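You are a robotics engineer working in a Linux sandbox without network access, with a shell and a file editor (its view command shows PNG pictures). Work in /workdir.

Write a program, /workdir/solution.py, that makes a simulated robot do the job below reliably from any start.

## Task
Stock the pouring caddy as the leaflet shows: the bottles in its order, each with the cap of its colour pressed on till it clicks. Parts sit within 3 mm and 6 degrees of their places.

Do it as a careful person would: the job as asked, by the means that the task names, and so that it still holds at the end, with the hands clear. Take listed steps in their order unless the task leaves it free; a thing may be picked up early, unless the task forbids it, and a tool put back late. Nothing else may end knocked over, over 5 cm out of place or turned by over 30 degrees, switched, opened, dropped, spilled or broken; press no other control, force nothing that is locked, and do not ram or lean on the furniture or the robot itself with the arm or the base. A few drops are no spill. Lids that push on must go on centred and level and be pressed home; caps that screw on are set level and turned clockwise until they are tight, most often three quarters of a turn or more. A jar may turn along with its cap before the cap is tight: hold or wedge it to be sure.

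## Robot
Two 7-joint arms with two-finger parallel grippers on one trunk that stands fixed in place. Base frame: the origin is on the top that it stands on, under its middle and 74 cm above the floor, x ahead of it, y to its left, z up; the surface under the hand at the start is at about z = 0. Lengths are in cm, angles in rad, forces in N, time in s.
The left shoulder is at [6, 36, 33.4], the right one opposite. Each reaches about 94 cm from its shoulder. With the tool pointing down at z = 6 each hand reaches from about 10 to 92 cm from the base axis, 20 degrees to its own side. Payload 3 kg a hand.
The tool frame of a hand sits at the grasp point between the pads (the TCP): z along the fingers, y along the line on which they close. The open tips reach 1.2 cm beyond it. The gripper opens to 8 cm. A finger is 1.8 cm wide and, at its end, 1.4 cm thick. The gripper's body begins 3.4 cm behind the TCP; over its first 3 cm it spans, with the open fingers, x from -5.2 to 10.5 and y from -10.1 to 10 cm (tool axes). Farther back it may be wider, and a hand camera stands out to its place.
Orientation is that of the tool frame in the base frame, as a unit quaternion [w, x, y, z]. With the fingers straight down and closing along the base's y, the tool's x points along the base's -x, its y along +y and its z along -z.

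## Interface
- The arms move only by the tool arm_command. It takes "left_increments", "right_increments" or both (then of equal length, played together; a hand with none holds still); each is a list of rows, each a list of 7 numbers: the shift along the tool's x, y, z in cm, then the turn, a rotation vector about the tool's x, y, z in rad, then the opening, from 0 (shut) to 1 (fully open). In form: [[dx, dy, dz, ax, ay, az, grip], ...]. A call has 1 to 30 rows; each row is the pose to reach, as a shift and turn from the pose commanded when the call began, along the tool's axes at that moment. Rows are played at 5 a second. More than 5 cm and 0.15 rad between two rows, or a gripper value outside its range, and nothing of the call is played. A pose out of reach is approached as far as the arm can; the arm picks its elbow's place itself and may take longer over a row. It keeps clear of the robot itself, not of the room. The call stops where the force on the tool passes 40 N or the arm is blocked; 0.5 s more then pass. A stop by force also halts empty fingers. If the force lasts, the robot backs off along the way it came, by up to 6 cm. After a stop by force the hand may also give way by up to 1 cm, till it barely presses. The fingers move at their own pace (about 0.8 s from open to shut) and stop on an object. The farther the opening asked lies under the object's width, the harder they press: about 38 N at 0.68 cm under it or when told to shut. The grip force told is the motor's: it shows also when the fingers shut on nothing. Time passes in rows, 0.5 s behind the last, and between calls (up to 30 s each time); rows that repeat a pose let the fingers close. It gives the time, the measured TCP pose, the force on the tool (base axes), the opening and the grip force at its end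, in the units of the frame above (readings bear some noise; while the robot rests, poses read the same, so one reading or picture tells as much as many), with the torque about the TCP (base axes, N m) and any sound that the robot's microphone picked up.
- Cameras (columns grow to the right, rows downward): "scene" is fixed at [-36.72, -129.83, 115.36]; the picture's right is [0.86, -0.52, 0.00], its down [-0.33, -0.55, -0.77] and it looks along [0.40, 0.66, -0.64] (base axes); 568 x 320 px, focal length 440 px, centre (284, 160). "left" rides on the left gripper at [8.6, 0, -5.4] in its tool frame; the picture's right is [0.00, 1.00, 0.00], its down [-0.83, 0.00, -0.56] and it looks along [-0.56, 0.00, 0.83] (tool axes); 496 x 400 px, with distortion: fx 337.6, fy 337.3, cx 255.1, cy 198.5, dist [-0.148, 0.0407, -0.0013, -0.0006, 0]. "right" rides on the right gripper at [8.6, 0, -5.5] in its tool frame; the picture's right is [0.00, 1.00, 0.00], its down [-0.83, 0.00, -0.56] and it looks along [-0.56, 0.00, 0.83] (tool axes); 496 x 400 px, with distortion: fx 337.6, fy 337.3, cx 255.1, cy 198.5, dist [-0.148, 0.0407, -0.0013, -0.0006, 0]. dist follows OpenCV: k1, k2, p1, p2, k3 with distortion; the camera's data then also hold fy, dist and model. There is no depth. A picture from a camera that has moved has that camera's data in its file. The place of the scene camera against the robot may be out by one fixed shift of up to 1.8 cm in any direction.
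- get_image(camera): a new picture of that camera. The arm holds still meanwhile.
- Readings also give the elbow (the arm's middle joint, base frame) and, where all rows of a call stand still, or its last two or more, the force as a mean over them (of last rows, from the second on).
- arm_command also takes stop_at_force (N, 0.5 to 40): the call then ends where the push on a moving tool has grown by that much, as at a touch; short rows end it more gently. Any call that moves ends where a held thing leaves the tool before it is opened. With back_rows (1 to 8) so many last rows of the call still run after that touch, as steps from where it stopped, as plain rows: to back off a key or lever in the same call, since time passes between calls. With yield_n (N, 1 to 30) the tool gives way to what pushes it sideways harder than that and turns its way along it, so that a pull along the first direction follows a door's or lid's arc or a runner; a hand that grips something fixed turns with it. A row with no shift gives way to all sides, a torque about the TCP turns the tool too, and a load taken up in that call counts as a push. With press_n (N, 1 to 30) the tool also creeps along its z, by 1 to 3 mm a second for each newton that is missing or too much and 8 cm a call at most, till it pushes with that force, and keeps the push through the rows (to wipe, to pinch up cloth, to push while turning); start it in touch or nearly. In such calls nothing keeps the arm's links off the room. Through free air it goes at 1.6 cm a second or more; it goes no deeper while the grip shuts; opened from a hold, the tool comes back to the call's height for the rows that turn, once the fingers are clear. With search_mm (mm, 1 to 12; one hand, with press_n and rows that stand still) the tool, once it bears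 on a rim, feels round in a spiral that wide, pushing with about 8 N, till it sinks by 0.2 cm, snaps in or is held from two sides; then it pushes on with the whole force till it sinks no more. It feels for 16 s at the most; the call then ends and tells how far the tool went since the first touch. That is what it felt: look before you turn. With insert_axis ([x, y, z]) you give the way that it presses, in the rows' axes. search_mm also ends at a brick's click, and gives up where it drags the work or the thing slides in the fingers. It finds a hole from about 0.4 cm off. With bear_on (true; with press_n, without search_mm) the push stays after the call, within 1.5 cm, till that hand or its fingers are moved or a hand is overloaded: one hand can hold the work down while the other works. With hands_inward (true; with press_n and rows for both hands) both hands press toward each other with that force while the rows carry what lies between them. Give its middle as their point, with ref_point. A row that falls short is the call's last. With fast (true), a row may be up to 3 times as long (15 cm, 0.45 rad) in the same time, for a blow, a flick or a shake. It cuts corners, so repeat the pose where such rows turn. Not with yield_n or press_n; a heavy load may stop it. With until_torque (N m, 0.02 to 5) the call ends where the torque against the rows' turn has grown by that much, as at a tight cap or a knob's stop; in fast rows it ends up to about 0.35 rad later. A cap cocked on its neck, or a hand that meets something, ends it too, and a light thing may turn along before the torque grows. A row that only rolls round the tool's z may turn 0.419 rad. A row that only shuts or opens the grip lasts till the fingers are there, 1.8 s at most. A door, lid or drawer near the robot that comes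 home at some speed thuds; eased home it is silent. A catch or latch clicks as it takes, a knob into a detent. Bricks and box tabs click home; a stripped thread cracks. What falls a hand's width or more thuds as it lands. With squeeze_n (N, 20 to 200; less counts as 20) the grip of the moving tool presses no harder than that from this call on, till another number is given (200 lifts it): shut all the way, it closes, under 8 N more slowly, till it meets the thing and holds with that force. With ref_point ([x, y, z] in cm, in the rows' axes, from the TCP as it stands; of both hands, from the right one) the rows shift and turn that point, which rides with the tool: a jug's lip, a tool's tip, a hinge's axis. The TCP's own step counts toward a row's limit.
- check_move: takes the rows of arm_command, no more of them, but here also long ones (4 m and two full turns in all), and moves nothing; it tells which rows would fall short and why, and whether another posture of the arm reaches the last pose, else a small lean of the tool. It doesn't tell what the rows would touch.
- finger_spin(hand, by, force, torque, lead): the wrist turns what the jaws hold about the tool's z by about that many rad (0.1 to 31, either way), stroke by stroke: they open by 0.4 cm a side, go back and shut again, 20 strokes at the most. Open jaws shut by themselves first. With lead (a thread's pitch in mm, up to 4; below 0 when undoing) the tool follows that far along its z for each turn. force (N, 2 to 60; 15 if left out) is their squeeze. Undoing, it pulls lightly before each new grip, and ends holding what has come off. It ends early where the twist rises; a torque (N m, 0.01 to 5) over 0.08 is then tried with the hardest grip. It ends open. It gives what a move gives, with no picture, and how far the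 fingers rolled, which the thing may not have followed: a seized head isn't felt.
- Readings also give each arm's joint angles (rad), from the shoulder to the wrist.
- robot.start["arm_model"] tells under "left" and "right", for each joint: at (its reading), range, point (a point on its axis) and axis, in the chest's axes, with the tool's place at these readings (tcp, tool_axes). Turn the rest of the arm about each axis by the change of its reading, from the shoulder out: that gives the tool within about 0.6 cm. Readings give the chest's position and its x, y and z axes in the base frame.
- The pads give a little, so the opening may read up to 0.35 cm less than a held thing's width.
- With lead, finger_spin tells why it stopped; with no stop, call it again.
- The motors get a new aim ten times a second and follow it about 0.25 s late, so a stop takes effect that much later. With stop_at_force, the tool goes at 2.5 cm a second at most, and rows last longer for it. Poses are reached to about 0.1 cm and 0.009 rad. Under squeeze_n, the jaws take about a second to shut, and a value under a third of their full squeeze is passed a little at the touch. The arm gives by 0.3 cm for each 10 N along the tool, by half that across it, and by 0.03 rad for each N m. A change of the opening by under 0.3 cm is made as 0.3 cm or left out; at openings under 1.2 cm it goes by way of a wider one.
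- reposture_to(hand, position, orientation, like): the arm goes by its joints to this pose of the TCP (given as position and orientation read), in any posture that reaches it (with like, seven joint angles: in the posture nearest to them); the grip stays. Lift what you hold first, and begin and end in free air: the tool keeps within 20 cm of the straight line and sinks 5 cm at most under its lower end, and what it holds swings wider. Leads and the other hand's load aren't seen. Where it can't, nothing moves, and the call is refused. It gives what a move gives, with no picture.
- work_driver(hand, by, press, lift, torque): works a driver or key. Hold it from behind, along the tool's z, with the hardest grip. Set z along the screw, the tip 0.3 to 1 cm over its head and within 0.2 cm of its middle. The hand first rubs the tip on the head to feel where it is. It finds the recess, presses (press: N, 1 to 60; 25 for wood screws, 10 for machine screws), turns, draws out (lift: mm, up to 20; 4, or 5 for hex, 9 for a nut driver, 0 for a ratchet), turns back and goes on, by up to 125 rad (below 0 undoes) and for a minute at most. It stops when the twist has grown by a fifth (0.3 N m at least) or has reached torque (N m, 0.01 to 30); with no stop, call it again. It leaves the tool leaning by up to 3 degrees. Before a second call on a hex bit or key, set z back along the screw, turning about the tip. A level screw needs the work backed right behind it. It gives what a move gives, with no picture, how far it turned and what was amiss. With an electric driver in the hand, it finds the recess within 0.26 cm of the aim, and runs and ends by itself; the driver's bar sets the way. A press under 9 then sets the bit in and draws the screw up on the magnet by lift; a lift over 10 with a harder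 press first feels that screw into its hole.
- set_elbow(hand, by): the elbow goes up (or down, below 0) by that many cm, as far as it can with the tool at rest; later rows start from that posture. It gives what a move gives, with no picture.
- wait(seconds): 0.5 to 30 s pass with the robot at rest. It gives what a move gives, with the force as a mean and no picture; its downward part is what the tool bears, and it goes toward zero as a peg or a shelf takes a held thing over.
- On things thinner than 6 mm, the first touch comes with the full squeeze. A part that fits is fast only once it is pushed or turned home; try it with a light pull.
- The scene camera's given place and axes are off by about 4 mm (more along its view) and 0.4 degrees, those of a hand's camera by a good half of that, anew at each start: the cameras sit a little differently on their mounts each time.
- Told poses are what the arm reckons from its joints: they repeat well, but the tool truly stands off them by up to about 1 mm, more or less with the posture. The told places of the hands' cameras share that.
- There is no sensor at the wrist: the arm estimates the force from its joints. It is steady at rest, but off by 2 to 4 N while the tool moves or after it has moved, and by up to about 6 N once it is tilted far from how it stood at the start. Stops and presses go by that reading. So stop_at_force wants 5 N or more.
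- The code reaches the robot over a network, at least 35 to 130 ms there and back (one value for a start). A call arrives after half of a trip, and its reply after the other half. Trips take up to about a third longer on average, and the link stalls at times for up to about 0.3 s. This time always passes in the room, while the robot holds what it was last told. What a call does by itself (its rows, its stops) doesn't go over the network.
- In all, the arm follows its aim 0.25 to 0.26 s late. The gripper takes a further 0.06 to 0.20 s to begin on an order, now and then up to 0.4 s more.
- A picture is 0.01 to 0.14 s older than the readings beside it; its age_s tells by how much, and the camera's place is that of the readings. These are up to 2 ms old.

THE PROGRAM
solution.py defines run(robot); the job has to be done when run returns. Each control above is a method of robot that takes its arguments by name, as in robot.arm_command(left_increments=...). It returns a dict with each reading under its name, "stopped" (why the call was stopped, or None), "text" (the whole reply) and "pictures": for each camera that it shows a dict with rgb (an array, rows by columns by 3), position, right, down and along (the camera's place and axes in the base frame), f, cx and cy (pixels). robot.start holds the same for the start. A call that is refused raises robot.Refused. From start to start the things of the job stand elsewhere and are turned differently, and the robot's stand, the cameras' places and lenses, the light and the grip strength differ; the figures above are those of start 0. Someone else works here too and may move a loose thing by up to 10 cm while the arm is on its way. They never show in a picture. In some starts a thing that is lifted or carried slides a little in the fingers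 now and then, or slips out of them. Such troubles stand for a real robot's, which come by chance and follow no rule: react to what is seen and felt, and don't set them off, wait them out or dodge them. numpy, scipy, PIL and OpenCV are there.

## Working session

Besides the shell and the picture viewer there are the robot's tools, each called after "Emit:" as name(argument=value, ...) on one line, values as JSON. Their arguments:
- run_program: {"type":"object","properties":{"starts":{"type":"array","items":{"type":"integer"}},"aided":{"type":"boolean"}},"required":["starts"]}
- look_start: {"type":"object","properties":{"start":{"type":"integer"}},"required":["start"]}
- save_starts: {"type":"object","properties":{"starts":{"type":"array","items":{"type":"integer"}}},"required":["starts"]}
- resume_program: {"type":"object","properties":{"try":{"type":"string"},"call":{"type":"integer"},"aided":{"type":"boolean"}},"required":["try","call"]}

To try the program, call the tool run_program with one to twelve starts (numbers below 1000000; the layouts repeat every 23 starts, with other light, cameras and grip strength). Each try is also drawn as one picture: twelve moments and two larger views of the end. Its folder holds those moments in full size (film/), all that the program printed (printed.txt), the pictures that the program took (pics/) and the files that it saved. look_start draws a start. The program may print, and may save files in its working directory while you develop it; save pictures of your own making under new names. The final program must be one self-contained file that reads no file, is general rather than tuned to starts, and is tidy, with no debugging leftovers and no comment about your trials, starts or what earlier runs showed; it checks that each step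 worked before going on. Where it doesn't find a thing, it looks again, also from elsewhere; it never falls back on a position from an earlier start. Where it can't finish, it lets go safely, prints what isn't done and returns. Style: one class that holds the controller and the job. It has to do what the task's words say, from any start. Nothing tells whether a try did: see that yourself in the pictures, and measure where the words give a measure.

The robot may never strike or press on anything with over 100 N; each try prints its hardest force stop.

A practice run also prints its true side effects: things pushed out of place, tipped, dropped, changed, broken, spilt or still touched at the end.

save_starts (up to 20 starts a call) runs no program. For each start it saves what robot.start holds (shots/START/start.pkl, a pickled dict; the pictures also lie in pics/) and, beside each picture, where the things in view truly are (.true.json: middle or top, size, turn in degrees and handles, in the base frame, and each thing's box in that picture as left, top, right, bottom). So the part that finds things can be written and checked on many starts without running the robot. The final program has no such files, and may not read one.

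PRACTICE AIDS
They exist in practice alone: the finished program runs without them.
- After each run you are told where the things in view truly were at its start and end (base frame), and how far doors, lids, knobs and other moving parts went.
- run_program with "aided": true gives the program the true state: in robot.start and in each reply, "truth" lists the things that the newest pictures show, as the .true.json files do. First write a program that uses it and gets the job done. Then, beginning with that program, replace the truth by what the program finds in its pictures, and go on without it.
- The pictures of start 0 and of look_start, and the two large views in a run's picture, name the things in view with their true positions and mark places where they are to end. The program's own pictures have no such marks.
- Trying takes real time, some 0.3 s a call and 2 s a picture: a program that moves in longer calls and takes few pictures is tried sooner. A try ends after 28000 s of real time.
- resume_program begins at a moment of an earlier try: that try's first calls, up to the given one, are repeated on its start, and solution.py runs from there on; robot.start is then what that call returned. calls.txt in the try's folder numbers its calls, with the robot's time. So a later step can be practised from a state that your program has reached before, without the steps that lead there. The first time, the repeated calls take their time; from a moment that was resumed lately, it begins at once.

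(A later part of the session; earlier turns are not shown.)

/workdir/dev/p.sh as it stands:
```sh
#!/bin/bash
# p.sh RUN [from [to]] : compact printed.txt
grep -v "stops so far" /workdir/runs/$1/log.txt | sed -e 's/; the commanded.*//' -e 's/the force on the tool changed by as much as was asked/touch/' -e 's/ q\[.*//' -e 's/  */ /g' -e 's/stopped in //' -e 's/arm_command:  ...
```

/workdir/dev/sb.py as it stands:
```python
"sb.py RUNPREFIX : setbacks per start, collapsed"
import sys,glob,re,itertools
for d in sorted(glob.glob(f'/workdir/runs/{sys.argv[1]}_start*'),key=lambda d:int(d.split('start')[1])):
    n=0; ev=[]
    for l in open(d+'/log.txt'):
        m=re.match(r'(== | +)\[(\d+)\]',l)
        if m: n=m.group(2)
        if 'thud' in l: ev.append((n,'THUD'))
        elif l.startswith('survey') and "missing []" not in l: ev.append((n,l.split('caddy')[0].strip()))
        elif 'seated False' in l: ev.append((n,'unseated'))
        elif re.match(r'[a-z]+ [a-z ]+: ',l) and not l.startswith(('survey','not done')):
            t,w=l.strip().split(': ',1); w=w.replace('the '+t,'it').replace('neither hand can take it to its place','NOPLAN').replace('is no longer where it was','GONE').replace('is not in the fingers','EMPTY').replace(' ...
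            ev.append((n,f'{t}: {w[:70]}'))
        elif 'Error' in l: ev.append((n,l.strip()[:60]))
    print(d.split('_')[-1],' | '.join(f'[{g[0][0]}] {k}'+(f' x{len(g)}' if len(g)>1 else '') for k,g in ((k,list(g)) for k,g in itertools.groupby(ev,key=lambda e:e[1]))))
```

Emit:
run_program(starts=[0,3,4,7,9,10,11,14,19,22,2,8], aided=true)

```text
start 0: the program ran to its end; ended at 2389 s after 1313 calls; force stops 0; side effects: none; picture: runs/018_start0/film.png
truly, at the start (base frame, cm): pouring caddy middle [30.7, -13.7, 2.1], turned -90.0 degrees; red paint bottle middle [39.9, 11.0, 4.9], turned 43.0 degrees; orange paint bottle middle [15.9, 25.6, 4.9], turned 33.0 degrees; yellow paint bottle middle [11.2, -7.7, 4.9], turned 166.0 degrees; blue paint bottle middle [50.0, 13.9, 4.9], turned -147.0 degrees; purple paint bottle middle [46.5, 5.3, 4.9], turned -58.0 degrees; split cup middle [36.5, -40.5, 2.5], turned -97.0 degrees; cup divider middle [46.3, -6.3, 3.8], turned -92.0 degrees; paint stirrer middle [46.0, -16.1, 6.3], turned -2.0 degrees; cup divider middle [46.2, -11.3, 3.8], turned -92.0 degrees; paint stirrer middle [45.9, -21.1, 6.3], turned -2.0 degrees; measuring cup middle [22.9, -36.1, 2.4], turned 179.0 degrees; flower strainer middle [36.5, -51.3, 2.7], turned 116.0 degrees; small black canvas middle [49.7, -40.7, 0.9], turned 44.0 degrees; red spout cap middle [17.6, -36.5, 0.9], turned -107.0 degrees; orange spout cap middle [45.7, -26.6, 0.9], turned -130.0 degrees
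truly, at the end (base frame, cm): pouring caddy middle [30.7, -13.6, 2.1], turned -90.0 degrees; red paint bottle middle [34.9, -5.6, 6.0], turned 28.0 degrees; orange paint bottle middle [34.8, -21.7, 6.0], turned -13.0 degrees; yellow paint bottle middle [34.9, -11.0, 6.0], turned -169.0 degrees; green paint bottle middle [34.9, -0.2, 6.0], turned -67.0 degrees; blue paint bottle middle [34.8, -27.2, 6.0], turned 159.0 degrees; purple paint bottle middle [34.9, -16.3, 6.0], turned -118.0 degrees; split cup middle [27.3, -1.9, 3.6], turned 90.0 degrees; cup divider middle [27.2, -3.2, 4.8], turned 90.0 degrees; paint stirrer middle [29.0, -29.1, 6.9], turned -90.0 degrees; cup divider middle [27.3, -0.6, 4.8], turned -90.0 degrees; paint stirrer middle [25.4, -29.2, 6.9], turned -90.0 degrees; measuring cup middle [27.3, -10.0, 3.5], turned 0.0 degrees; flower strainer middle [27.2, -16.8, 3.8], turned -4.0 degrees; small black canvas middle [27.3, -23.6, 4.0], turned 90.0 degrees; red spout cap middle [17.6, -36.5, 0.9], turned -107.0 degrees
not done: ['red cap', 'yellow cap', 'white split cup', 'black canvas']
END calls 1313 t=2389 real=3240 cpu=392

start 3: the program ran to its end; ended at 1239 s after 831 calls; force stops 0; side effects: none; picture: runs/018_start3/film.png
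truly, at the start (base frame, cm): pouring caddy middle [30.8, 36.8, 2.1], turned -90.0 degrees; red paint bottle middle [18.5, 34.1, 4.9], turned 135.0 degrees; orange paint bottle middle [6.6, 52.9, 4.9], turned 54.0 degrees; yellow paint bottle middle [43.9, 56.6, 4.9], turned 69.0 degrees; green paint bottle middle [29.5, 71.3, 4.9], turned 109.0 degrees; blue paint bottle middle [52.4, 68.3, 4.9], turned 175.0 degrees; split cup middle [43.5, -7.9, 2.5], turned -19.0 degrees; cup divider middle [44.0, 44.5, 3.8], turned -90.0 degrees; paint stirrer middle [44.0, 34.7, 6.3], turned 0.0 degrees; cup divider middle [44.0, 39.5, 3.8], turned -90.0 degrees; paint stirrer middle [44.0, 29.7, 6.3], turned 0.0 degrees; measuring cup middle [50.2, 3.1, 2.4], turned 13.0 degrees; flower strainer middle [9.8, 20.0, 2.7], turned 77.0 degrees; small black canvas middle [34.8, 10.5, 0.9], turned -20.0 degrees; red spout cap middle [44.0, 22.8, 0.9], turned 161.0 degrees; orange spout cap middle [41.9, 14.4, 0.9], turned 91.0 degrees
truly, at the end (base frame, cm): pouring caddy middle [30.8, 36.8, 2.1], turned -90.0 degrees; red paint bottle middle [34.9, 44.8, 6.0], turned 75.0 degrees; orange paint bottle middle [35.0, 28.6, 6.0], turned -35.0 degrees; yellow paint bottle middle [34.9, 39.4, 6.0], turned -35.0 degrees; green paint bottle middle [34.9, 50.4, 6.0], turned 49.0 degrees; blue paint bottle middle [35.0, 23.4, 6.0], turned 101.0 degrees; purple paint bottle middle [35.0, 34.2, 6.0], turned -107.0 degrees; split cup middle [27.2, 48.5, 3.6], turned -90.0 degrees; cup divider middle [27.3, 47.2, 4.8], turned -89.0 degrees; paint stirrer middle [29.3, 21.3, 6.9], turned 90.0 degrees; cup divider middle [27.2, 49.8, 4.8], turned -90.0 degrees; paint stirrer middle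 [25.9, 21.2, 6.9], turned 90.0 degrees; measuring cup middle [27.3, 40.4, 3.5], turned -137.0 degrees; flower strainer middle [27.4, 33.5, 3.8], turned 108.0 degrees; small black canvas middle [27.5, 26.7, 4.0], turned 90.0 degrees; red spout cap middle [34.9, 44.8, 10.3], turned -97.0 degrees
not done: []
END calls 831 t=1238 real=1613 cpu=136

start 4: the program ran to its end; ended at 2609 s after 1616 calls; force stops 11, the hardest at 40 N; side effects: none; picture: runs/018_start4/film.png
truly, at the start (base frame, cm): pouring caddy middle [30.5, 26.1, 2.1], turned -95.0 degrees; red paint bottle middle [44.8, 60.7, 4.9], turned 131.0 degrees; orange paint bottle middle [45.7, 69.5, 4.9], turned 157.0 degrees; yellow paint bottle middle [24.5, 50.6, 4.9], turned -39.0 degrees; green paint bottle middle [34.6, 48.8, 4.9], turned -92.0 degrees; blue paint bottle middle [16.7, 50.4, 4.9], turned 155.0 degrees; purple paint bottle middle [11.1, 60.2, 4.9], turned -132.0 degrees; split cup middle [38.0, -9.6, 2.5], turned -107.0 degrees; cup divider middle [46.9, 37.0, 3.8], turned -89.0 degrees; paint stirrer middle [47.0, 27.2, 6.3], turned 1.0 degrees; cup divider middle [46.9, 32.0, 3.8], turned -89.0 degrees; paint stirrer middle [47.1, 22.2, 6.3], turned 1.0 degrees; measuring cup middle [25.7, 1.9, 2.4], turned 10.0 degrees; flower strainer middle [61.0, 0.5, 2.7], turned 81.0 degrees; small black canvas middle [46.8, 13.8, 0.9], turned -148.0 degrees; red spout cap middle [20.7, -7.0, 0.9], turned -128.0 degrees
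truly, at the end (base frame, cm): pouring caddy middle [30.5, 26.2, 2.1], turned -95.0 degrees; red paint bottle middle [35.4, 33.9, 6.0], turned 78.0 degrees; orange paint bottle middle [34.0, 17.7, 6.0], turned 32.0 degrees; yellow paint bottle middle [34.8, 28.5, 6.0], turned -131.0 degrees; green paint bottle middle [35.7, 39.3, 6.0], turned -112.0 degrees; blue paint bottle middle [33.5, 12.3, 6.0], turned 60.0 degrees; purple paint bottle middle [34.4, 23.2, 6.0], turned 174.0 degrees; split cup middle [28.1, 38.2, 3.6], turned -95.0 degrees; cup divider middle [34.0, 80.0, 0.2], turned 19.0 degrees; paint stirrer middle [27.6, 10.9, 6.9], turned 85.0 degrees; cup divider middle [28.2, 39.5, 4.8], turned -95.0 degrees; paint stirrer middle [24.0, 11.1, 6.9], turned 85.0 degrees; measuring cup middle [27.4, 30.0, 3.5], turned -159.0 degrees; flower strainer middle [26.8, 23.3, 3.8], turned -129.0 degrees; small black canvas middle [26.2, 16.5, 4.0], turned 175.0 degrees; red spout cap middle [35.4, 33.9, 10.3], turned -72.0 degrees
not done: ['teal divider']
END calls 1616 t=2609 real=3085 cpu=434

start 7: the program ran to its end; ended at 1268 s after 846 calls; force stops 0; side effects: none; picture: runs/018_start7/film.png
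truly, at the start (base frame, cm): pouring caddy middle [29.0, 14.3, 2.1], turned -92.0 degrees; red paint bottle middle [31.8, 37.9, 4.9], turned 86.0 degrees; orange paint bottle middle [24.9, 53.4, 4.9], turned -63.0 degrees; yellow paint bottle middle [49.5, 35.8, 4.9], turned 63.0 degrees; green paint bottle middle [7.3, 20.8, 4.9], turned 156.0 degrees; blue paint bottle middle [41.3, 36.6, 4.9], turned 19.0 degrees; purple paint bottle middle [36.3, 49.3, 4.9], turned 45.0 degrees; split cup middle [25.7, -11.4, 2.5], turned -119.0 degrees; cup divider middle [45.5, 24.2, 3.8], turned -87.0 degrees; paint stirrer middle [45.9, 14.4, 6.3], turned 3.0 degrees; cup divider middle [45.7, 19.2, 3.8], turned -87.0 degrees; measuring cup middle [34.9, -21.5, 2.4], turned -63.0 degrees; flower strainer middle [54.4, -9.9, 2.7], turned 79.0 degrees; small black canvas middle [42.6, -0.1, 0.9], turned 90.0 degrees; red spout cap middle [50.1, -4.3, 0.9], turned -15.0 degrees; orange spout cap middle [9.8, 9.3, 0.9], turned 107.0 degrees
truly, at the end (base frame, cm): pouring caddy middle [29.0, 14.3, 2.1], turned -91.0 degrees; red paint bottle middle [33.4, 22.3, 6.0], turned 69.0 degrees; orange paint bottle middle [33.0, 6.1, 6.0], turned -125.0 degrees; yellow paint bottle middle [33.3, 16.9, 6.0], turned -28.0 degrees; green paint bottle middle [33.6, 27.7, 6.0], turned 170.0 degrees; blue paint bottle middle [32.9, 0.7, 6.0], turned -87.0 degrees; purple paint bottle middle [33.1, 11.5, 6.0], turned 43.0 degrees; split cup middle [25.9, 26.1, 3.6], turned -91.0 degrees; cup divider middle [25.8, 24.9, 4.8], turned -91.0 degrees; paint stirrer middle [27.0, -1.2, 6.9], turned 89.0 degrees; cup divider middle [25.9, 27.4, 4.8], turned -91.0 degrees; paint stirrer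 middle [23.4, -1.1, 6.9], turned 89.0 degrees; measuring cup middle [25.8, 17.9, 3.5], turned -124.0 degrees; flower strainer middle [25.5, 11.1, 3.8], turned 107.0 degrees; small black canvas middle [25.3, 4.3, 4.0], turned -91.0 degrees; red spout cap middle [33.4, 22.3, 10.3], turned -68.0 degrees
not done: []
END calls 846 t=1268 real=1608 cpu=101

start 9: the program ran to its end; ended at 1565 s after 973 calls; force stops 0; side effects: none; picture: runs/018_start9/film.png
truly, at the start (base frame, cm): pouring caddy middle [25.9, 49.8, 2.1], turned -88.0 degrees; red paint bottle middle [8.9, 76.0, 4.9], turned 154.0 degrees; orange paint bottle middle [7.2, 47.6, 4.9], turned -158.0 degrees; yellow paint bottle middle [27.5, 92.7, 4.9], turned 137.0 degrees; green paint bottle middle [29.8, 85.0, 4.9], turned -99.0 degrees; blue paint bottle middle [41.2, 78.5, 4.9], turned 81.0 degrees; purple paint bottle middle [16.6, 73.2, 4.9], turned 76.0 degrees; cup divider middle [40.4, 55.5, 3.8], turned -93.0 degrees; paint stirrer middle [39.9, 45.7, 6.3], turned -3.0 degrees; cup divider middle [40.2, 50.5, 3.8], turned -93.0 degrees; paint stirrer middle [39.7, 40.7, 6.3], turned -3.0 degrees; flower strainer middle [37.5, 8.8, 2.7], turned 120.0 degrees; small black canvas middle [34.8, 17.2, 0.9], turned 7.0 degrees; green spout cap middle [40.0, 34.3, 0.9], turned 60.0 degrees
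truly, at the end (base frame, cm): pouring caddy middle [25.9, 49.9, 2.1], turned -87.0 degrees; red paint bottle middle [29.7, 58.2, 6.0], turned -23.0 degrees; orange paint bottle middle [30.5, 41.9, 6.0], turned 11.0 degrees; yellow paint bottle middle [30.0, 52.7, 6.0], turned -145.0 degrees; green paint bottle middle [29.5, 63.4, 6.0], turned 173.0 degrees; blue paint bottle middle [30.8, 36.5, 6.0], turned 39.0 degrees; purple paint bottle middle [30.2, 47.3, 6.0], turned 3.0 degrees; split cup middle [21.9, 61.5, 3.6], turned 93.0 degrees; cup divider middle [22.0, 60.2, 4.8], turned -87.0 degrees; paint stirrer middle [25.0, 34.3, 6.9], turned -87.0 degrees; cup divider middle [21.9, 62.8, 4.8], turned -88.0 degrees; paint stirrer middle [21.4, 34.2, 6.9], turned 94.0 degrees; measuring cup middle [22.4, 53.3, 3.5], turned 70.0 degrees; flower strainer middle [22.7, 46.6, 3.8], turned 136.0 degrees; small black canvas middle [22.9, 39.7, 4.0], turned -87.0 degrees; red spout cap middle [29.7, 58.2, 10.3], turned 36.0 degrees
not done: []
END calls 973 t=1565 real=2013 cpu=116

start 10: the program ran to its end; ended at 1455 s after 961 calls; force stops 0; side effects: none; picture: runs/018_start10/film.png
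truly, at the start (base frame, cm): pouring caddy middle [29.2, 12.0, 2.1], turned -91.0 degrees; red paint bottle middle [26.4, 35.3, 4.9], turned -122.0 degrees; orange paint bottle middle [40.7, 47.8, 4.9], turned 9.0 degrees; yellow paint bottle middle [57.8, 54.4, 4.9], turned 102.0 degrees; green paint bottle middle [36.7, 40.9, 4.9], turned 108.0 degrees; blue paint bottle middle [28.0, 58.6, 4.9], turned -6.0 degrees; purple paint bottle middle [43.0, 32.6, 4.9], turned 4.0 degrees; split cup middle [39.5, -26.8, 2.5], turned 115.0 degrees; cup divider middle [43.6, 22.9, 3.8], turned -85.0 degrees; paint stirrer middle [44.4, 13.1, 6.3], turned 5.0 degrees; cup divider middle [44.0, 17.9, 3.8], turned -85.0 degrees; paint stirrer middle [44.9, 8.1, 6.3], turned 5.0 degrees; measuring cup middle [10.3, 4.2, 2.4], turned -87.0 degrees; flower strainer middle [43.4, 0.9, 2.7], turned 85.0 degrees; small black canvas middle [47.0, -13.2, 0.9], turned -13.0 degrees; red spout cap middle [14.3, -16.4, 0.9], turned -122.0 degrees
truly, at the end (base frame, cm): pouring caddy middle [29.2, 12.0, 2.1], turned -91.0 degrees; red paint bottle middle [33.5, 20.0, 6.0], turned -168.0 degrees; orange paint bottle middle [33.2, 3.9, 6.0], turned 63.0 degrees; yellow paint bottle middle [33.5, 14.7, 6.0], turned -35.0 degrees; green paint bottle middle [33.5, 25.4, 6.0], turned 77.0 degrees; blue paint bottle middle [33.1, -1.6, 6.0], turned -67.0 degrees; purple paint bottle middle [33.4, 9.3, 6.0], turned -72.0 degrees; split cup middle [25.9, 23.9, 3.6], turned 89.0 degrees; cup divider middle [25.8, 22.6, 4.8], turned -90.0 degrees; paint stirrer middle [27.4, -3.5, 6.9], turned 89.0 degrees; cup divider middle [25.9, 25.2, 4.8], turned -91.0 degrees; paint stirrer middle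 [23.8, -3.4, 6.9], turned 89.0 degrees; measuring cup middle [25.8, 15.6, 3.5], turned 63.0 degrees; flower strainer middle [25.7, 8.9, 3.8], turned 67.0 degrees; small black canvas middle [25.6, 2.0, 4.0], turned -1.0 degrees; red spout cap middle [33.5, 20.0, 10.3], turned -61.0 degrees
not done: []
END calls 961 t=1455 real=2060 cpu=143

start 11: the program ran to its end; ended at 1515 s after 913 calls; force stops 1, the hardest at 40 N; side effects: none; picture: runs/018_start11/film.png
truly, at the start (base frame, cm): pouring caddy middle [30.8, -6.4, 2.1], turned -94.0 degrees; red paint bottle middle [35.7, 32.4, 4.9], turned 73.0 degrees; orange paint bottle middle [20.3, 25.8, 4.9], turned 125.0 degrees; yellow paint bottle middle [42.4, 33.4, 4.9], turned -8.0 degrees; green paint bottle middle [32.0, 41.1, 4.9], turned 155.0 degrees; blue paint bottle middle [16.6, 12.1, 4.9], turned 180.0 degrees; purple paint bottle middle [31.3, 25.8, 4.9], turned 51.0 degrees; split cup middle [53.5, -32.5, 2.5], turned 103.0 degrees; cup divider middle [48.9, 6.5, 3.8], turned -100.0 degrees; paint stirrer middle [47.2, -3.1, 6.3], turned -10.0 degrees; cup divider middle [48.1, 1.6, 3.8], turned -100.0 degrees; paint stirrer middle [46.3, -8.0, 6.3], turned -10.0 degrees; measuring cup middle [23.5, -35.9, 2.4], turned -24.0 degrees; flower strainer middle [35.2, -30.8, 2.7], turned 120.0 degrees; small black canvas middle [46.0, -22.1, 0.9], turned -124.0 degrees; red spout cap middle [15.0, -3.8, 0.9], turned 60.0 degrees
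truly, at the end (base frame, cm): pouring caddy middle [30.8, -6.4, 2.1], turned -94.0 degrees; red paint bottle middle [35.6, 1.3, 6.0], turned 115.0 degrees; orange paint bottle middle [34.5, -14.8, 6.0], turned 76.0 degrees; yellow paint bottle middle [35.3, -4.0, 6.0], turned 33.0 degrees; green paint bottle middle [36.0, 6.8, 6.0], turned -148.0 degrees; blue paint bottle middle [34.1, -20.2, 6.0], turned 70.0 degrees; purple paint bottle middle [34.8, -9.4, 6.0], turned 4.0 degrees; split cup middle [53.5, -32.5, 2.5], turned 103.0 degrees; cup divider middle [49.0, 6.6, 3.8], turned -100.0 degrees; paint stirrer middle [28.1, -21.8, 6.9], turned -94.0 degrees; cup divider middle [48.1, 1.7, 3.8], turned -100.0 degrees; paint stirrer middle [24.6, -21.6, 6.9], turned -94.0 degrees; measuring cup middle [27.6, -2.6, 3.5], turned 137.0 degrees; flower strainer middle [27.2, -9.4, 3.8], turned 146.0 degrees; small black canvas middle [26.7, -16.2, 4.0], turned 86.0 degrees; red spout cap middle [35.6, 1.3, 10.3], turned 76.0 degrees
not done: ['green cap', 'white split cup', 'teal divider', 'teal divider']
END calls 913 t=1515 real=2038 cpu=316

start 14: the program ran to its end; ended at 1437 s after 876 calls; force stops 0; side effects: none; picture: runs/018_start14/film.png
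truly, at the start (base frame, cm): pouring caddy middle [30.9, -17.8, 2.1], turned -86.0 degrees; red paint bottle middle [18.0, 10.2, 4.9], turned -119.0 degrees; orange paint bottle middle [22.7, 24.0, 4.9], turned -51.0 degrees; yellow paint bottle middle [46.4, 29.6, 4.9], turned -26.0 degrees; green paint bottle middle [9.1, -1.2, 4.9], turned 165.0 degrees; blue paint bottle middle [37.5, 31.4, 4.9], turned 19.0 degrees; purple paint bottle middle [56.0, 20.0, 4.9], turned -93.0 degrees; split cup middle [32.3, -42.6, 2.5], turned 121.0 degrees; cup divider middle [48.0, 1.6, 3.8], turned -101.0 degrees; paint stirrer middle [45.2, -13.0, 6.3], turned -11.0 degrees; measuring cup middle [46.8, -50.9, 2.4], turned 117.0 degrees; flower strainer middle [52.9, -43.0, 2.7], turned -136.0 degrees; small black canvas middle [28.9, -54.5, 0.9], turned -156.0 degrees; orange spout cap middle [18.5, -13.5, 0.9], turned 136.0 degrees; yellow spout cap middle [50.8, -21.0, 0.9], turned -14.0 degrees; green spout cap middle [39.4, -47.8, 0.9], turned -73.0 degrees
truly, at the end (base frame, cm): pouring caddy middle [30.9, -17.8, 2.1], turned -86.0 degrees; red paint bottle middle [34.6, -9.5, 6.0], turned 139.0 degrees; orange paint bottle middle [35.6, -25.6, 6.0], turned -17.0 degrees; yellow paint bottle middle [34.9, -14.9, 6.0], turned -98.0 degrees; green paint bottle middle [34.3, -4.1, 6.0], turned -177.0 degrees; blue paint bottle middle [35.9, -31.0, 6.0], turned 23.0 degrees; purple paint bottle middle [35.3, -20.3, 6.0], turned -164.0 degrees; split cup middle [26.8, -6.2, 3.6], turned -87.0 degrees; cup divider middle [26.9, -7.5, 4.8], turned -87.0 degrees; paint stirrer middle [30.3, -33.4, 6.9], turned -87.0 degrees; cup divider middle [26.7, -5.0, 4.8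], turned -87.0 degrees; paint stirrer middle [37.5, 22.6, 0.2], turned 1.0 degrees; measuring cup middle [27.3, -14.5, 3.5], turned 2.0 degrees; flower strainer middle [27.8, -21.2, 3.8], turned -56.0 degrees; small black canvas middle [28.2, -28.0, 4.0], turned -177.0 degrees; red spout cap middle [13.4, -48.9, 0.8], turned 146.0 degrees
not done: ['red cap', 'birch stirrer']
END calls 876 t=1437 real=1846 cpu=202

start 19: the program ran to its end; ended at 2601 s after 1654 calls; force stops 1, the hardest at 40 N; side effects: caddy holder tipped; picture: runs/018_start19/film.png
truly, at the start (base frame, cm): pouring caddy middle [30.6, 16.7, 2.1], turned -89.0 degrees; red paint bottle middle [26.2, 54.4, 4.9], turned 59.0 degrees; orange paint bottle middle [49.7, 35.3, 4.9], turned 133.0 degrees; yellow paint bottle middle [50.5, 56.1, 4.9], turned -158.0 degrees; green paint bottle middle [36.9, 50.0, 4.9], turned -14.0 degrees; blue paint bottle middle [41.3, 39.4, 4.9], turned 139.0 degrees; purple paint bottle middle [17.9, 20.0, 4.9], turned 70.0 degrees; split cup middle [57.5, -11.9, 2.5], turned -122.0 degrees; cup divider middle [43.1, 29.1, 3.8], turned -87.0 degrees; paint stirrer middle [43.6, 19.3, 6.3], turned 3.0 degrees; cup divider middle [43.4, 24.1, 3.8], turned -87.0 degrees; paint stirrer middle [43.8, 14.3, 6.3], turned 3.0 degrees; measuring cup middle [23.1, -8.3, 2.4], turned 178.0 degrees; flower strainer middle [36.9, -12.2, 2.7], turned 58.0 degrees; small black canvas middle [15.8, -24.8, 0.9], turned -113.0 degrees; red spout cap middle [8.7, -4.4, 0.9], turned 2.0 degrees
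truly, at the end (base frame, cm): pouring caddy middle [30.6, 16.7, 2.1], turned -89.0 degrees; red paint bottle middle [34.5, 24.9, 6.0], turned 15.0 degrees; orange paint bottle middle [35.0, 8.7, 6.0], turned 59.0 degrees; yellow paint bottle middle [34.7, 19.4, 6.0], turned 114.0 degrees; green paint bottle middle [34.5, 30.3, 6.0], turned -43.0 degrees; blue paint bottle middle [35.1, 3.4, 6.0], turned 125.0 degrees; purple paint bottle middle [34.7, 14.1, 6.0], turned -4.0 degrees; split cup middle [26.9, 28.4, 3.6], turned -89.0 degrees; cup divider middle [34.0, 66.7, 0.2], turned -162.0 degrees; paint stirrer middle [56.1, 60.0, 0.9], turned 23.0 degrees; cup divider middle [26.8, 27.1, 4.8], turned 91.0 degrees; paint stirrer middle [61.4, 63.8, 0.9], turned -31.0 degrees; measuring cup middle [27.1, 20.2, 3.5], turned 29.0 degrees; flower strainer middle [27.2, 13.4, 3.8], turned 75.0 degrees; small black canvas middle [27.3, 6.6, 4.0], turned 1.0 degrees; red spout cap middle [34.5, 24.9, 10.3], turned 4.0 degrees
not done: ['teal divider', 'birch stirrer', 'birch stirrer']
END calls 1654 t=2601 real=3181 cpu=437

start 22: the program ran to its end; ended at 1570 s after 1049 calls; force stops 0; side effects: none; picture: runs/018_start22/film.png
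truly, at the start (base frame, cm): pouring caddy middle [31.0, 47.0, 2.1], turned -90.0 degrees; red paint bottle middle [20.4, 48.0, 4.9], turned 0.0 degrees; orange paint bottle middle [41.5, 70.9, 4.9], turned 34.0 degrees; yellow paint bottle middle [10.0, 81.4, 4.9], turned 109.0 degrees; green paint bottle middle [27.5, 76.6, 4.9], turned -146.0 degrees; blue paint bottle middle [11.1, 68.8, 4.9], turned -119.0 degrees; purple paint bottle middle [40.6, 81.1, 4.9], turned 49.0 degrees; split cup middle [30.9, 13.2, 2.5], turned 29.0 degrees; cup divider middle [44.6, 55.7, 3.8], turned -77.0 degrees; paint stirrer middle [46.9, 46.1, 6.3], turned 13.0 degrees; cup divider middle [45.8, 50.8, 3.8], turned -77.0 degrees; paint stirrer middle [48.1, 41.3, 6.3], turned 13.0 degrees; measuring cup middle [18.2, 26.1, 2.4], turned -141.0 degrees; flower strainer middle [44.3, 7.4, 2.7], turned -12.0 degrees; small black canvas middle [47.1, 30.4, 0.9], turned 33.0 degrees; orange spout cap middle [38.2, 19.8, 0.9], turned -179.0 degrees
truly, at the end (base frame, cm): pouring caddy middle [31.0, 47.0, 2.1], turned -90.0 degrees; red paint bottle middle [35.1, 55.1, 6.0], turned -59.0 degrees; orange paint bottle middle [35.1, 38.9, 6.0], turned -87.0 degrees; yellow paint bottle middle [35.2, 49.8, 6.0], turned -55.0 degrees; green paint bottle middle [35.2, 60.4, 6.0], turned -162.0 degrees; blue paint bottle middle [35.3, 33.5, 6.0], turned 133.0 degrees; purple paint bottle middle [35.2, 44.2, 6.0], turned -56.0 degrees; split cup middle [27.7, 58.8, 3.6], turned 90.0 degrees; cup divider middle [27.7, 57.5, 4.8], turned -90.0 degrees; paint stirrer middle [29.4, 31.5, 6.9], turned 90.0 degrees; cup divider middle [27.6, 60.1, 4.8], turned 90.0 degrees; paint stirrer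 middle [48.1, 41.3, 6.3], turned 13.0 degrees; measuring cup middle [27.6, 50.6, 3.5], turned 68.0 degrees; flower strainer middle [27.6, 43.8, 3.8], turned -41.0 degrees; small black canvas middle [27.6, 37.0, 4.0], turned -180.0 degrees; red spout cap middle [35.1, 55.1, 10.3], turned 11.0 degrees
not done: ['yellow cap', 'blue cap', 'birch stirrer']
END calls 1049 t=1570 real=2688 cpu=777

start 2: the program ran to its end; ended at 1295 s after 852 calls; force stops 0; side effects: none; picture: runs/018_start2/film.png
truly, at the start (base frame, cm): pouring caddy middle [31.1, 48.1, 2.1], turned -92.0 degrees; red paint bottle middle [38.2, 77.1, 4.9], turned -12.0 degrees; orange paint bottle middle [45.7, 77.3, 4.9], turned -180.0 degrees; yellow paint bottle middle [41.5, 83.8, 4.9], turned -146.0 degrees; green paint bottle middle [27.0, 76.6, 4.9], turned -26.0 degrees; blue paint bottle middle [43.7, 67.7, 4.9], turned -48.0 degrees; purple paint bottle middle [13.7, 74.2, 4.9], turned 131.0 degrees; split cup middle [43.7, 14.2, 2.5], turned -119.0 degrees; cup divider middle [44.7, 55.4, 3.8], turned -85.0 degrees; paint stirrer middle [45.6, 45.7, 6.3], turned 5.0 degrees; cup divider middle [45.1, 50.5, 3.8], turned -85.0 degrees; paint stirrer middle [46.0, 40.7, 6.3], turned 5.0 degrees; measuring cup middle [8.1, 12.0, 2.4], turned -166.0 degrees; flower strainer middle [31.5, 21.9, 2.7], turned -104.0 degrees; small black canvas middle [49.3, 32.4, 0.9], turned 175.0 degrees; orange spout cap middle [33.2, 5.5, 0.9], turned -27.0 degrees
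truly, at the end (base frame, cm): pouring caddy middle [31.0, 48.1, 2.1], turned -92.0 degrees; red paint bottle middle [35.4, 56.0, 6.0], turned -59.0 degrees; orange paint bottle middle [35.0, 39.9, 6.0], turned 58.0 degrees; yellow paint bottle middle [35.4, 50.6, 6.0], turned 156.0 degrees; green paint bottle middle [35.7, 61.4, 6.0], turned -58.0 degrees; blue paint bottle middle [34.7, 34.5, 6.0], turned -126.0 degrees; purple paint bottle middle [35.1, 45.2, 6.0], turned 87.0 degrees; split cup middle [28.0, 60.1, 3.6], turned -91.0 degrees; cup divider middle [28.0, 58.8, 4.8], turned -91.0 degrees; paint stirrer middle [28.8, 32.7, 6.9], turned 88.0 degrees; cup divider middle [28.1, 61.4, 4.8], turned -92.0 degrees; paint stirrer middle [25.3, 32.8, 6.9], turned 88.0 degrees; measuring cup middle [27.8, 51.8, 3.5], turned 56.0 degrees; flower strainer middle [27.6, 45.1, 3.8], turned -61.0 degrees; small black canvas middle [27.3, 38.3, 4.0], turned -2.0 degrees; red spout cap middle [35.4, 56.0, 10.3], turned -114.0 degrees
not done: []
END calls 852 t=1295 real=1630 cpu=108

start 8: the program ran to its end; ended at 1277 s after 846 calls; force stops 0; side effects: none; picture: runs/018_start8/film.png
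truly, at the start (base frame, cm): pouring caddy middle [22.1, 8.5, 2.1], turned -113.0 degrees; red paint bottle middle [29.6, 46.3, 4.9], turned -75.0 degrees; orange paint bottle middle [49.0, 40.9, 4.9], turned -29.0 degrees; yellow paint bottle middle [41.9, 30.1, 4.9], turned -47.0 degrees; green paint bottle middle [41.9, 37.4, 4.9], turned 70.0 degrees; blue paint bottle middle [18.9, 34.7, 4.9], turned -102.0 degrees; purple paint bottle middle [40.7, 21.1, 4.9], turned -119.0 degrees; cup divider middle [47.6, 13.5, 3.8], turned -86.0 degrees; paint stirrer middle [48.4, 3.7, 6.3], turned 4.0 degrees; cup divider middle [48.0, 8.5, 3.8], turned -86.0 degrees; paint stirrer middle [48.8, -1.3, 6.3], turned 4.0 degrees; measuring cup middle [40.0, -0.3, 2.4], turned -174.0 degrees; flower strainer middle [28.5, -24.4, 2.7], turned -130.0 degrees; red spout cap middle [44.0, -9.9, 0.9], turned -143.0 degrees; orange spout cap middle [39.9, -16.5, 0.9], turned 53.0 degrees; yellow spout cap middle [40.4, -28.4, 0.9], turned 120.0 degrees
truly, at the end (base frame, cm): pouring caddy middle [22.5, 8.5, 2.1], turned -113.0 degrees; red paint bottle middle [29.4, 14.4, 6.0], turned -158.0 degrees; orange paint bottle middle [23.1, -0.6, 6.0], turned -52.0 degrees; yellow paint bottle middle [27.4, 9.5, 6.0], turned -70.0 degrees; green paint bottle middle [31.5, 19.3, 6.0], turned 26.0 degrees; blue paint bottle middle [21.1, -5.5, 6.0], turned 175.0 degrees; purple paint bottle middle [25.2, 4.5, 6.0], turned -164.0 degrees; split cup middle [23.9, 20.7, 3.6], turned -113.0 degrees; cup divider middle [23.5, 19.5, 4.8], turned 67.0 degrees; paint stirrer middle [14.9, -5.1, 6.9], turned -113.0 degrees; cup divider middle [24.5, 21.9, 4.8], turned 67.0 degrees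; paint stirrer middle [11.7, -3.7, 6.9], turned 68.0 degrees; measuring cup middle [20.8, 13.2, 3.5], turned 147.0 degrees; flower strainer middle [18.1, 7.0, 3.8], turned 57.0 degrees; small black canvas middle [15.5, 0.7, 4.0], turned -23.0 degrees; red spout cap middle [29.4, 14.4, 10.3], turned -1.0 degrees
not done: []
END calls 846 t=1277 real=1608 cpu=96
```

```bash
cd /workdir/dev && python3 sb.py 018 | sed -e 's/the force on the tool changed by as much as was[a-z ]*/TOUCH/g' -e 's/the force on the tool passed its limit at 40 N[ (a-z]*/40N/g' | cut -c1-1300
```

```text
start0 [184] blue bottle: it EMPTY | [228] green cap: it GONE | [408] red cap: NOPLAN x6 | [460] yellow cap: it does not go in x6 | [562] yellow cap: the left arm cannot get out of the way | [624] orange cap: it EMPTY | [703] orange cap: NOPLAN x7 | [936] birch stirrer: it does not go in x2 | [1033] red cap: NOPLAN x10 | [1059] yellow cap: it does not go in x8 | [1209] orange cap: NOPLAN x9 | [1209] orange cap: the left arm cannot get out of the way | [1235] white split cup: NOPLAN x10 | [1245] red cap: NOPLAN x10 | [1248] yellow cap: NOPLAN x10 | [1300] white split cup: NOPLAN x10 | [1300] black canvas: NOPLAN x10
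start2 [298] THUD | [298] red cap: stopped (left hand): the held thing left the tool | [335] red cap: NOPLAN x6 | [687] sky measuring cup: no free way for the left arm
start3 [399] purple cap: it EMPTY | [665] black canvas: no free way for the right arm
start4 [0] survey: missing ['pink strainer'] | [74] red bottle: it EMPTY | [147] purple bottle: it EMPTY | [197] purple bottle: the arm strays from its way x3 | [281] blue bottle: the left arm falls short | [434] yellow cap: it EMPTY | [696] THUD | [696] teal divider: row 3 (right hand): the held thing left the tool | [722] teal divider: it EMPTY x7 | [905] teal divider: the arm strays from its way | [916] teal divider: it EMPTY x6
start7 [326] yellow cap: it GONE | [352] yellow cap: the arm strays from its way | [599] white split cup: no free way for the left arm x2
start8 [46] green bottle: it EMPTY | [142] purple bottle: it EMPTY | [272] green cap: it GONE | [780] birch stirrer: it does not go in x2
start9 [567] white split cup: the arm strays from its way | [676] black canvas: it does not go in | [735] pink strainer: no free way for the left arm | [784] sky measuring cup: it does not go in | [871] birch stirrer: it does not go in x4
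start10 [100] yellow bottle: the arm strays from its way | [307] yellow cap: it GONE | [458] orange cap: it does not go in x7 | [584] THUD | [891] orange cap: NOPLAN x12
start11 [0] survey: missing ['green cap', 'white split cup'] | [180] blue bottle: the arm strays from its way | [253] green cap: NOPLAN | [266] green cap: row 3 (left hand): TOUCH| [276] green cap: it EMPTY | [336] green cap: NOPLAN x7 | [399] yellow cap: it GONE | [687] white split cup: NOPLAN x8 | [743] sky measuring cup: the arm strays from its way x2 | [860] birch stirrer: it does not go in | [890] green cap: NOPLAN x10 | [890] white split cup: NOPLAN x10 | [900] green cap: NOPLAN x10 | [900] white split cup: NOPLAN x10
start14 [83] red bottle: the arm strays from its way | [129] purple bottle: no free way for the left arm x3 | [305] red cap: it GONE | [329] red cap: no place to look from x9 | [542] white split cup: the left arm falls short x3 | [633] black canvas: the left arm cannot get out of the way | [785] birch stirrer: the left arm falls short x3 | [805] birch stirrer: no free way for the left arm x3 | [809] birch stirrer: the left arm falls short x3 | [818] birch stirrer: no free way for the left arm | [851] red cap: no place to look from x10 | [851] birch stirrer: NOPLAN x10 | [864] red cap: no place to look from x10 | [864] birch stirrer: NOPLAN x10
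start19 [359] yellow cap: it GONE | [612] teal divider: row 8 (right hand): TOUCH| [648] teal divider: row 9 (right hand): TOUCH4 | [693] teal divider: row 9 (left hand): TOUCH| [708] teal divider: it EMPTY | [745] teal divider: the left arm falls short x3 | [776] teal divider: the arm strays from its way | [779] THUD | [852] black canvas: it does not go in x2 | [938] sky measuring cup: it does not go in | [962] birch stirrer: the wood rack GONE | [984] birch stirrer: it EMPTY x2 | [1111] birch stirrer: NOPLAN x7 | [1120] birch stirrer: the wood rack GONE | [1194] birch stirrer: it EMPTY | [1225] birch stirrer: NOPLAN x48
start22 [0] survey: missing ['wood rack', 'teal divider', 'teal divider', 'birch stirrer', 'birch stirrer'] | [329] yellow cap: no place to look from x10 | [395] THUD | [395] orange cap: stopped (left hand): the held thing left the tool | [459] blue cap: no place to look from x10 | [592] teal divider: it does not go in x10 | [955] birch stirrer: it does not go in | [980] birch stirrer: NOPLAN x10 | [990] yellow cap: no place to look from x10 | [990] blue cap: no place to look from x10 | [1022] birch stirrer: NOPLAN x10 | [1031] yellow cap: no place to look from x10 | [1031] blue cap: no place to look from x10 | [1031] birch stirrer: NOPLAN x10
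```

```bash
cd /workdir/dev && W=150 ./p.sh 018_start0 300 500 | grep -v "resight\|settle\|^==" | head -60
```

```text
 [306] face red cap [-0.19 0. ] lean 90 -> 90 red cap err [0.02 -0.28 -0.05] tilt 90
 [306] no pick for red cap [17.62 -36.78 0.85]
 [306] pick sky measuring cup [22.97 -36.2 2.4 ] right lean 50 w3.8 cost 5.0
 [320] put stopover [30. 12.33 0. ] cost 5.0
 [324] aim [0.62 0.71] gap 3.75 dgrip [0.02 0. -0.01] [0.01 -0.24 0.01] dhost None sky measuring cup err [0.06 0. 0.03] tilt 0 
 [327] aim [0.65 0.71] gap 3.75 dgrip [0.01 -0. -0.01] [-0.01 -0.17 -0.01] dhost None sky measuring cup err [0.08 0.06 -0. ] tilt 1 
 [329] release at [2.62 22.42 -1.05] F [-1.1 0.7 1. ]
 [332] no pick for red cap [17.49 -36.53 0.85]
 [332] pick yellow cap [15.3 -46.18 0.85] right lean 53 w2.8 cost 8.4
 [342] put stopover [39.2 28.33 0.85] cost 12.3
 [347] aim [0.03 0.07] gap 1.58 dgrip [0. -0. 0.] [0. 0. 0.] dhost None yellow cap err [1.05 -0.79 -0.08] tilt 90 
 [350] aim [0.05 0.05] gap 1.58 dgrip [0. -0. 0.] [0. 0. 0.] dhost None yellow cap err [0.97 -0.85 0. ] tilt 90 
 [352] release at [4.21 39.38 -8.26] F [1.2 0.8 0.2]
 [355] no pick for red cap [17.55 -36.44 0.85]
 [355] pick purple cap [13.53 -23.14 0.85] right lean 18 w2.8 cost 14.5
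 [366] put stopover [32.8 20.33 0.85] cost 11.8
 [367] REFUSED reposture_to it found no way there; nothing moved
 [371] REFUSED reposture_to it found no way there; nothing moved
 [378] aim [0.81 0.83] gap 2.42 dgrip [-0. 0. 0.] [-0. 0. 0.] dhost None 
 [381] aim [0.73 0.75] gap 2.42 dgrip [-0. 0. 0.] [-0. 0. 0.] dhost None 
 [383] release at [-2.14 36.71 -8.28] F [-0.8 -1.3 0. ]
 [386] no pick for red cap [17.55 -36.44 0.85]
 [386] pick white split cup [36.44 -40.56 2.5 ] right lean 20 w0.3 cost 2.4
 [396] put stopover [30. 36.33 0. ] cost 4.9
 [400] aim [0.47 0.46] gap 0.22 dgrip [-0. 0.01 0. ] [0.19 -0.22 0.02] dhost None white split cup err [0.05 0.01 -0.04] tilt 0 
 [403] aim [0.42 0.42] gap 0.22 dgrip [-0. -0. -0.] [-0.01 0.02 -0. ] dhost None white split cup err [0.01 -0.05 0. ] tilt 0 
 [405] release at [2.57 38.16 -1.11] F [-0.8 0.4 0.5]
 [408] no pick for red cap [17.55 -36.44 0.85]
red cap: neither hand can take the red cap to its place
 [408] no pick for red cap [17.55 -36.44 0.85]
red cap: neither hand can take the red cap to its place
 [408] no pick for red cap [17.55 -36.44 0.85]
red cap: neither hand can take the red cap to its place
 [408] no pick for red cap [17.55 -36.44 0.85]
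red cap: neither hand can take the red cap to its place
 [408] no pick for red cap [17.55 -36.44 0.85]
red cap: neither hand can take the red cap to its place
 [408] no pick for red cap [17.55 -36.44 0.85]
red cap: neither hand can take the red cap to its place
 [411] face yellow cap [0. -0.33] lean 90 -> 90 yellow cap err [0.98 -0.35 0.05] tilt 88
 [411] pick yellow cap [38.08 29.05 0.85] right lean 0 w1.7 cost 3.8
 [420] put stopover [46. 33.53 0.85] cost 8.7
 [424] aim [0.13 0.18] gap 1.58 dgrip [0. 0. 0.01] [-0.01 0.2 -0. ] dhost None yellow cap err [0.03 0.76 0.04] tilt 88 
 [427] aim [0.03 0.38] gap 1.58 dgrip [0.01 -0. 0.5 ] [0.04 -0.34 0. ] dhost None yellow cap err [-0. 0.67 -0.46] tilt 88 
 [429] release at [11. 44.55 -8.32] F [-0.8 -0.9 -1.4]
 [432] pick yellow cap [46. 32.33 0.85] left lean 45 w1.7 cost 4.6
 [447] put seat [34.99 -10.97 9.1 ] cost 5.2
 [451] aim [0.18 0.11] gap 1.52 dgrip [0.02 0. 0.02] [0.02 0.94 -0.02] dhost [0.18 0.04 0.03] yellow cap err [0.13 -0.03 0.07] tilt 178 yellow bottle 
 [454] aim [0.17 0.19] gap 1.52 dgrip [0. 0. 0.] [0.01 0.19 -0.01] dhost [0. 0. 0.] yellow cap err [0.09 0.02 -0.02] tilt 179 yellow bottle err [0.17 
 [458] STOP row 3 (left hand): touch
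 [459] TEXT the left tool went since the first touch: [0.01, 0.0, 0.0]
 [460] STOP row 3 (left hand): touch
yellow cap: the yellow cap does not go in
 [461] put seat [35.17 -10.93 9.13] cost 5.2
 [464] aim [0.2 0.22] gap 1.52 dgrip [-0. 0. -0.] [0.01 -0.08 -0.01] dhost [0.04 0.06 -0. ] yellow cap err [0.09 0. 0.08] tilt 179 yellow bottle err [
 [467] aim [0.18 0.14] gap 1.52 dgrip [0. 0. 0.] [0.02 0.06 -0.02] dhost [-0.03 -0.01 0.02] yellow cap err [0.11 0.01 0.09] tilt 179 yellow bottle err
 [473] STOP row 3 (left hand): touch
 [474] TEXT the left tool went since the first touch: [0.07, 0.54, 0.07]
 [475] STOP row 3 (left hand): touch
yellow cap: the yellow cap does not go in
```

View /workdir/runs/018_start0/film.png

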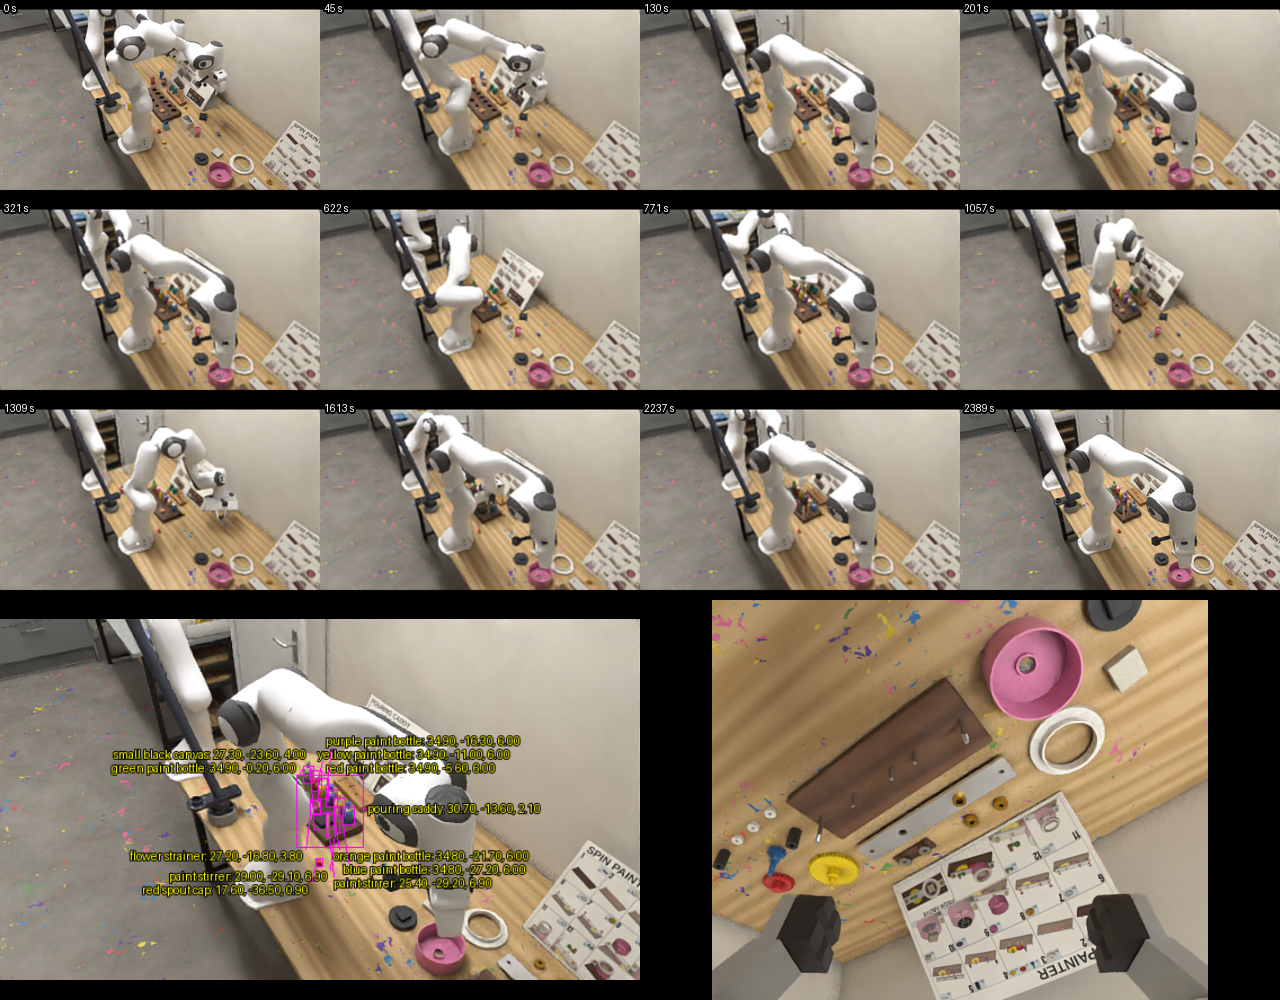

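```bash
cd /workdir/dev && W=150 ./p.sh 018_start0 405 432 | grep "resight yellow"; W=150 ./p.sh 018_start0 500 1400 | grep -v "resight\|settle\|^==\|aim\|edge\|STOP\|TEXT\|neither\|release\|REFUSED" | sed 's/^ \[[0-9]*\] no pick/no pick/' | awk '!s[$0]++' | cut -c1-150 | grep -v "seated.*True" | head -70
```

```text
 [411] resight yellow cap 0.16 d [0. -0.07 0.12 -4.97 -0. -0. ]
 [414] resight yellow cap 0.19 d [0. -0.89 0.24 -26.71 -0. -0. ]
 [417] resight yellow cap 0.29 d [0. -0.12 0.31 -6.3 -0. -0. ]
 [500] pick yellow cap [46. 32.33 0.85] left lean 45 w1.7 cost 4.3
 [509] put seat [35.11 -10.89 9.14] cost 6.7
yellow cap: the yellow cap does not go in
 [523] put seat [35.09 -10.83 9.15] cost 6.3
 [538] put seat [35.09 -10.86 9.15] cost 8.1
 [549] put stopover [45.15 33.18 0.85] cost 10.1
 [562] pick yellow cap [46. 32.33 0.85] right lean 45 w1.7 cost 5.2
yellow cap: the left arm cannot get out of the way
 [572] face purple cap [0. -0.14] lean 90 -> 90 
 [572] pick purple cap [34.07 20.25 0.85] right lean 45 w1.7 cost 4.6
 [582] put seat [35.23 -16.18 9.1 ] cost 6.2
 [599] HEARD snap
 [613] face orange cap [0. 0.06 -0.11 0. ] lean 90 -> 90 orange cap err [-0.06 -0.18 -0.05] tilt 90
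 [613] pick orange cap [45.64 -26.78 0.85] right lean 6 w2.8 cost 8.6
orange cap: the orange cap is not in the fingers
 [641] locate orange cap [0. 0.53] [39.42 -30.86 0.85] lean 90 level True base None cpu 8
 [644] face orange cap [0. -0.26] lean 90 -> 90 
no pick for orange cap [39.63 -30.89 0.85]
 [644] pick black canvas [49.91 -40.68 0.9 ] right lean 0 w5 cost 1.4
 [661] put stopover [38. 24.33 0. ] cost 2.2
no pick for orange cap [39.36 -30.79 0.85]
 [674] pick pink strainer [36.52 -51.39 2.65] right lean 0 w4.8 cost 1.9
 [687] put stopover [14. 12.33 0. ] cost 6.4
 [707] face blue cap [0. 0.18] lean 90 -> 90 
 [707] pick blue cap [47.8 -58.43 0.85] right lean 45 w1.7 cost 4.0
 [718] put seat [34.95 -27.31 9.1 ] cost 5.0
 [728] HEARD snap
 [731] pick white split cup [29.99 36.34 2.5 ] right lean 0 w0.3 cost 2.3
 [741] put seat [27.68 -1.82 1.1 ] cost 2.1
 [761] pick teal divider [46.39 -6.49 3.8 ] right lean 12 w0.3 cost 4.0
 [770] put seat [27.29 -3.2 2.9 ] cost 4.5
 [788] pick teal divider [46.14 -11.39 3.8 ] right lean 18 w0.3 cost 4.2
 [800] put seat [27.39 -0.54 2.4 ] cost 4.9
 [818] pick black canvas [38. 24.33 0.9 ] left lean 0 w5 cost 1.8
 [833] put seat [27.26 -23.63 3.2 ] cost 2.5
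 [852] pick pink strainer [13.93 12.46 2.65] left lean 20 w4.8 cost 3.7
 [863] put seat [27.35 -16.86 1.1 ] cost 3.3
 [879] pick sky measuring cup [30.08 12.46 2.4 ] left lean 0 w3.8 cost 1.6
 [891] put seat [27.34 -10.06 1.6 ] cost 2.8
 [914] pick birch stirrer [45.95 -16.34 6.25] left lean 0 w0.3 cost 0.7
 [923] put seat [29.07 -29.12 1.1 ] cost 2.4
birch stirrer: the birch stirrer does not go in
 [937] put seat [29.06 -29.13 1.1 ] cost 2.5
 [955] pick birch stirrer [46.02 -21.23 6.25] left lean 0 w0.3 cost 0.8
 [964] put seat [25.46 -29.07 1.6 ] cost 6.3
 [979] put seat [25.47 -29.14 1.6 ] cost 6.3
 [1007] seated white split cup False [0.2 0.16 0.06] [-0.08 -0.07 -0.03 0.15 0.35 0.04] 
 [1016] locate white split cup [0.14 0.27] False cpu 5
 [1033] locate white split cup [0.21 0.36] [9.92 -27.02 4.29] lean 154 level False base None white split cup err [-17.38 -25.12 0.69] tilt 0 cpu 10
no pick for red cap [17.71 -36.56 0.85]
no pick for white split cup [9.92 -27.02 4.29]
 [1033] pick yellow cap [46.11 32.24 0.85] left lean 45 w1.7 cost 4.1
 [1043] put seat [34.94 -10.91 9.1 ] cost 4.9
 [1060] put seat [35.07 -10.89 9.17] cost 4.2
 [1071] put seat [35.05 -10.94 9.17] cost 4.7
 [1085] put stopover [38. 29.53 0.85] cost 9.4
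 [1098] pick yellow cap [38. 28.33 0.85] left lean 45 w1.7 cost 3.7
 [1107] put seat [35.1 -10.91 9.15] cost 6.1
 [1120] put seat [35.09 -10.96 9.15] cost 5.3
 [1133] put seat [35.13 -10.99 9.15] cost 6.6
 [1144] put stopover [36.8 28.33 0.85] cost 12.0
 [1158] pick yellow cap [38. 28.33 0.85] left lean 45 w1.7 cost 5.5
 [1167] put seat [35.09 -10.93 9.16] cost 6.1
 [1180] put seat [35.05 -10.89 9.14] cost 7.1
 [1209] locate yellow cap [0. 0.45] [28.14 -7.33 4.05] lean 90 level True base None cpu 8
no pick for orange cap [39.59 -31.01 0.85]
 [1209] pick orange cap [39.59 -31.01 0.85] right lean 43 w2.8 cost 13.4
orange cap: the left arm cannot get out of the way
 [1235] face white split cup [0. 0. 0. -0.34 0. 0. 0. 0. 0. 0. 0. 0. 0. 0. 0. 0. 0. 0. 0. 0. ] lean 154 -> 154 white split cup err [-17.38 -25.12 0.69
no pick for red cap [17.71 -36.58 0.85]
```

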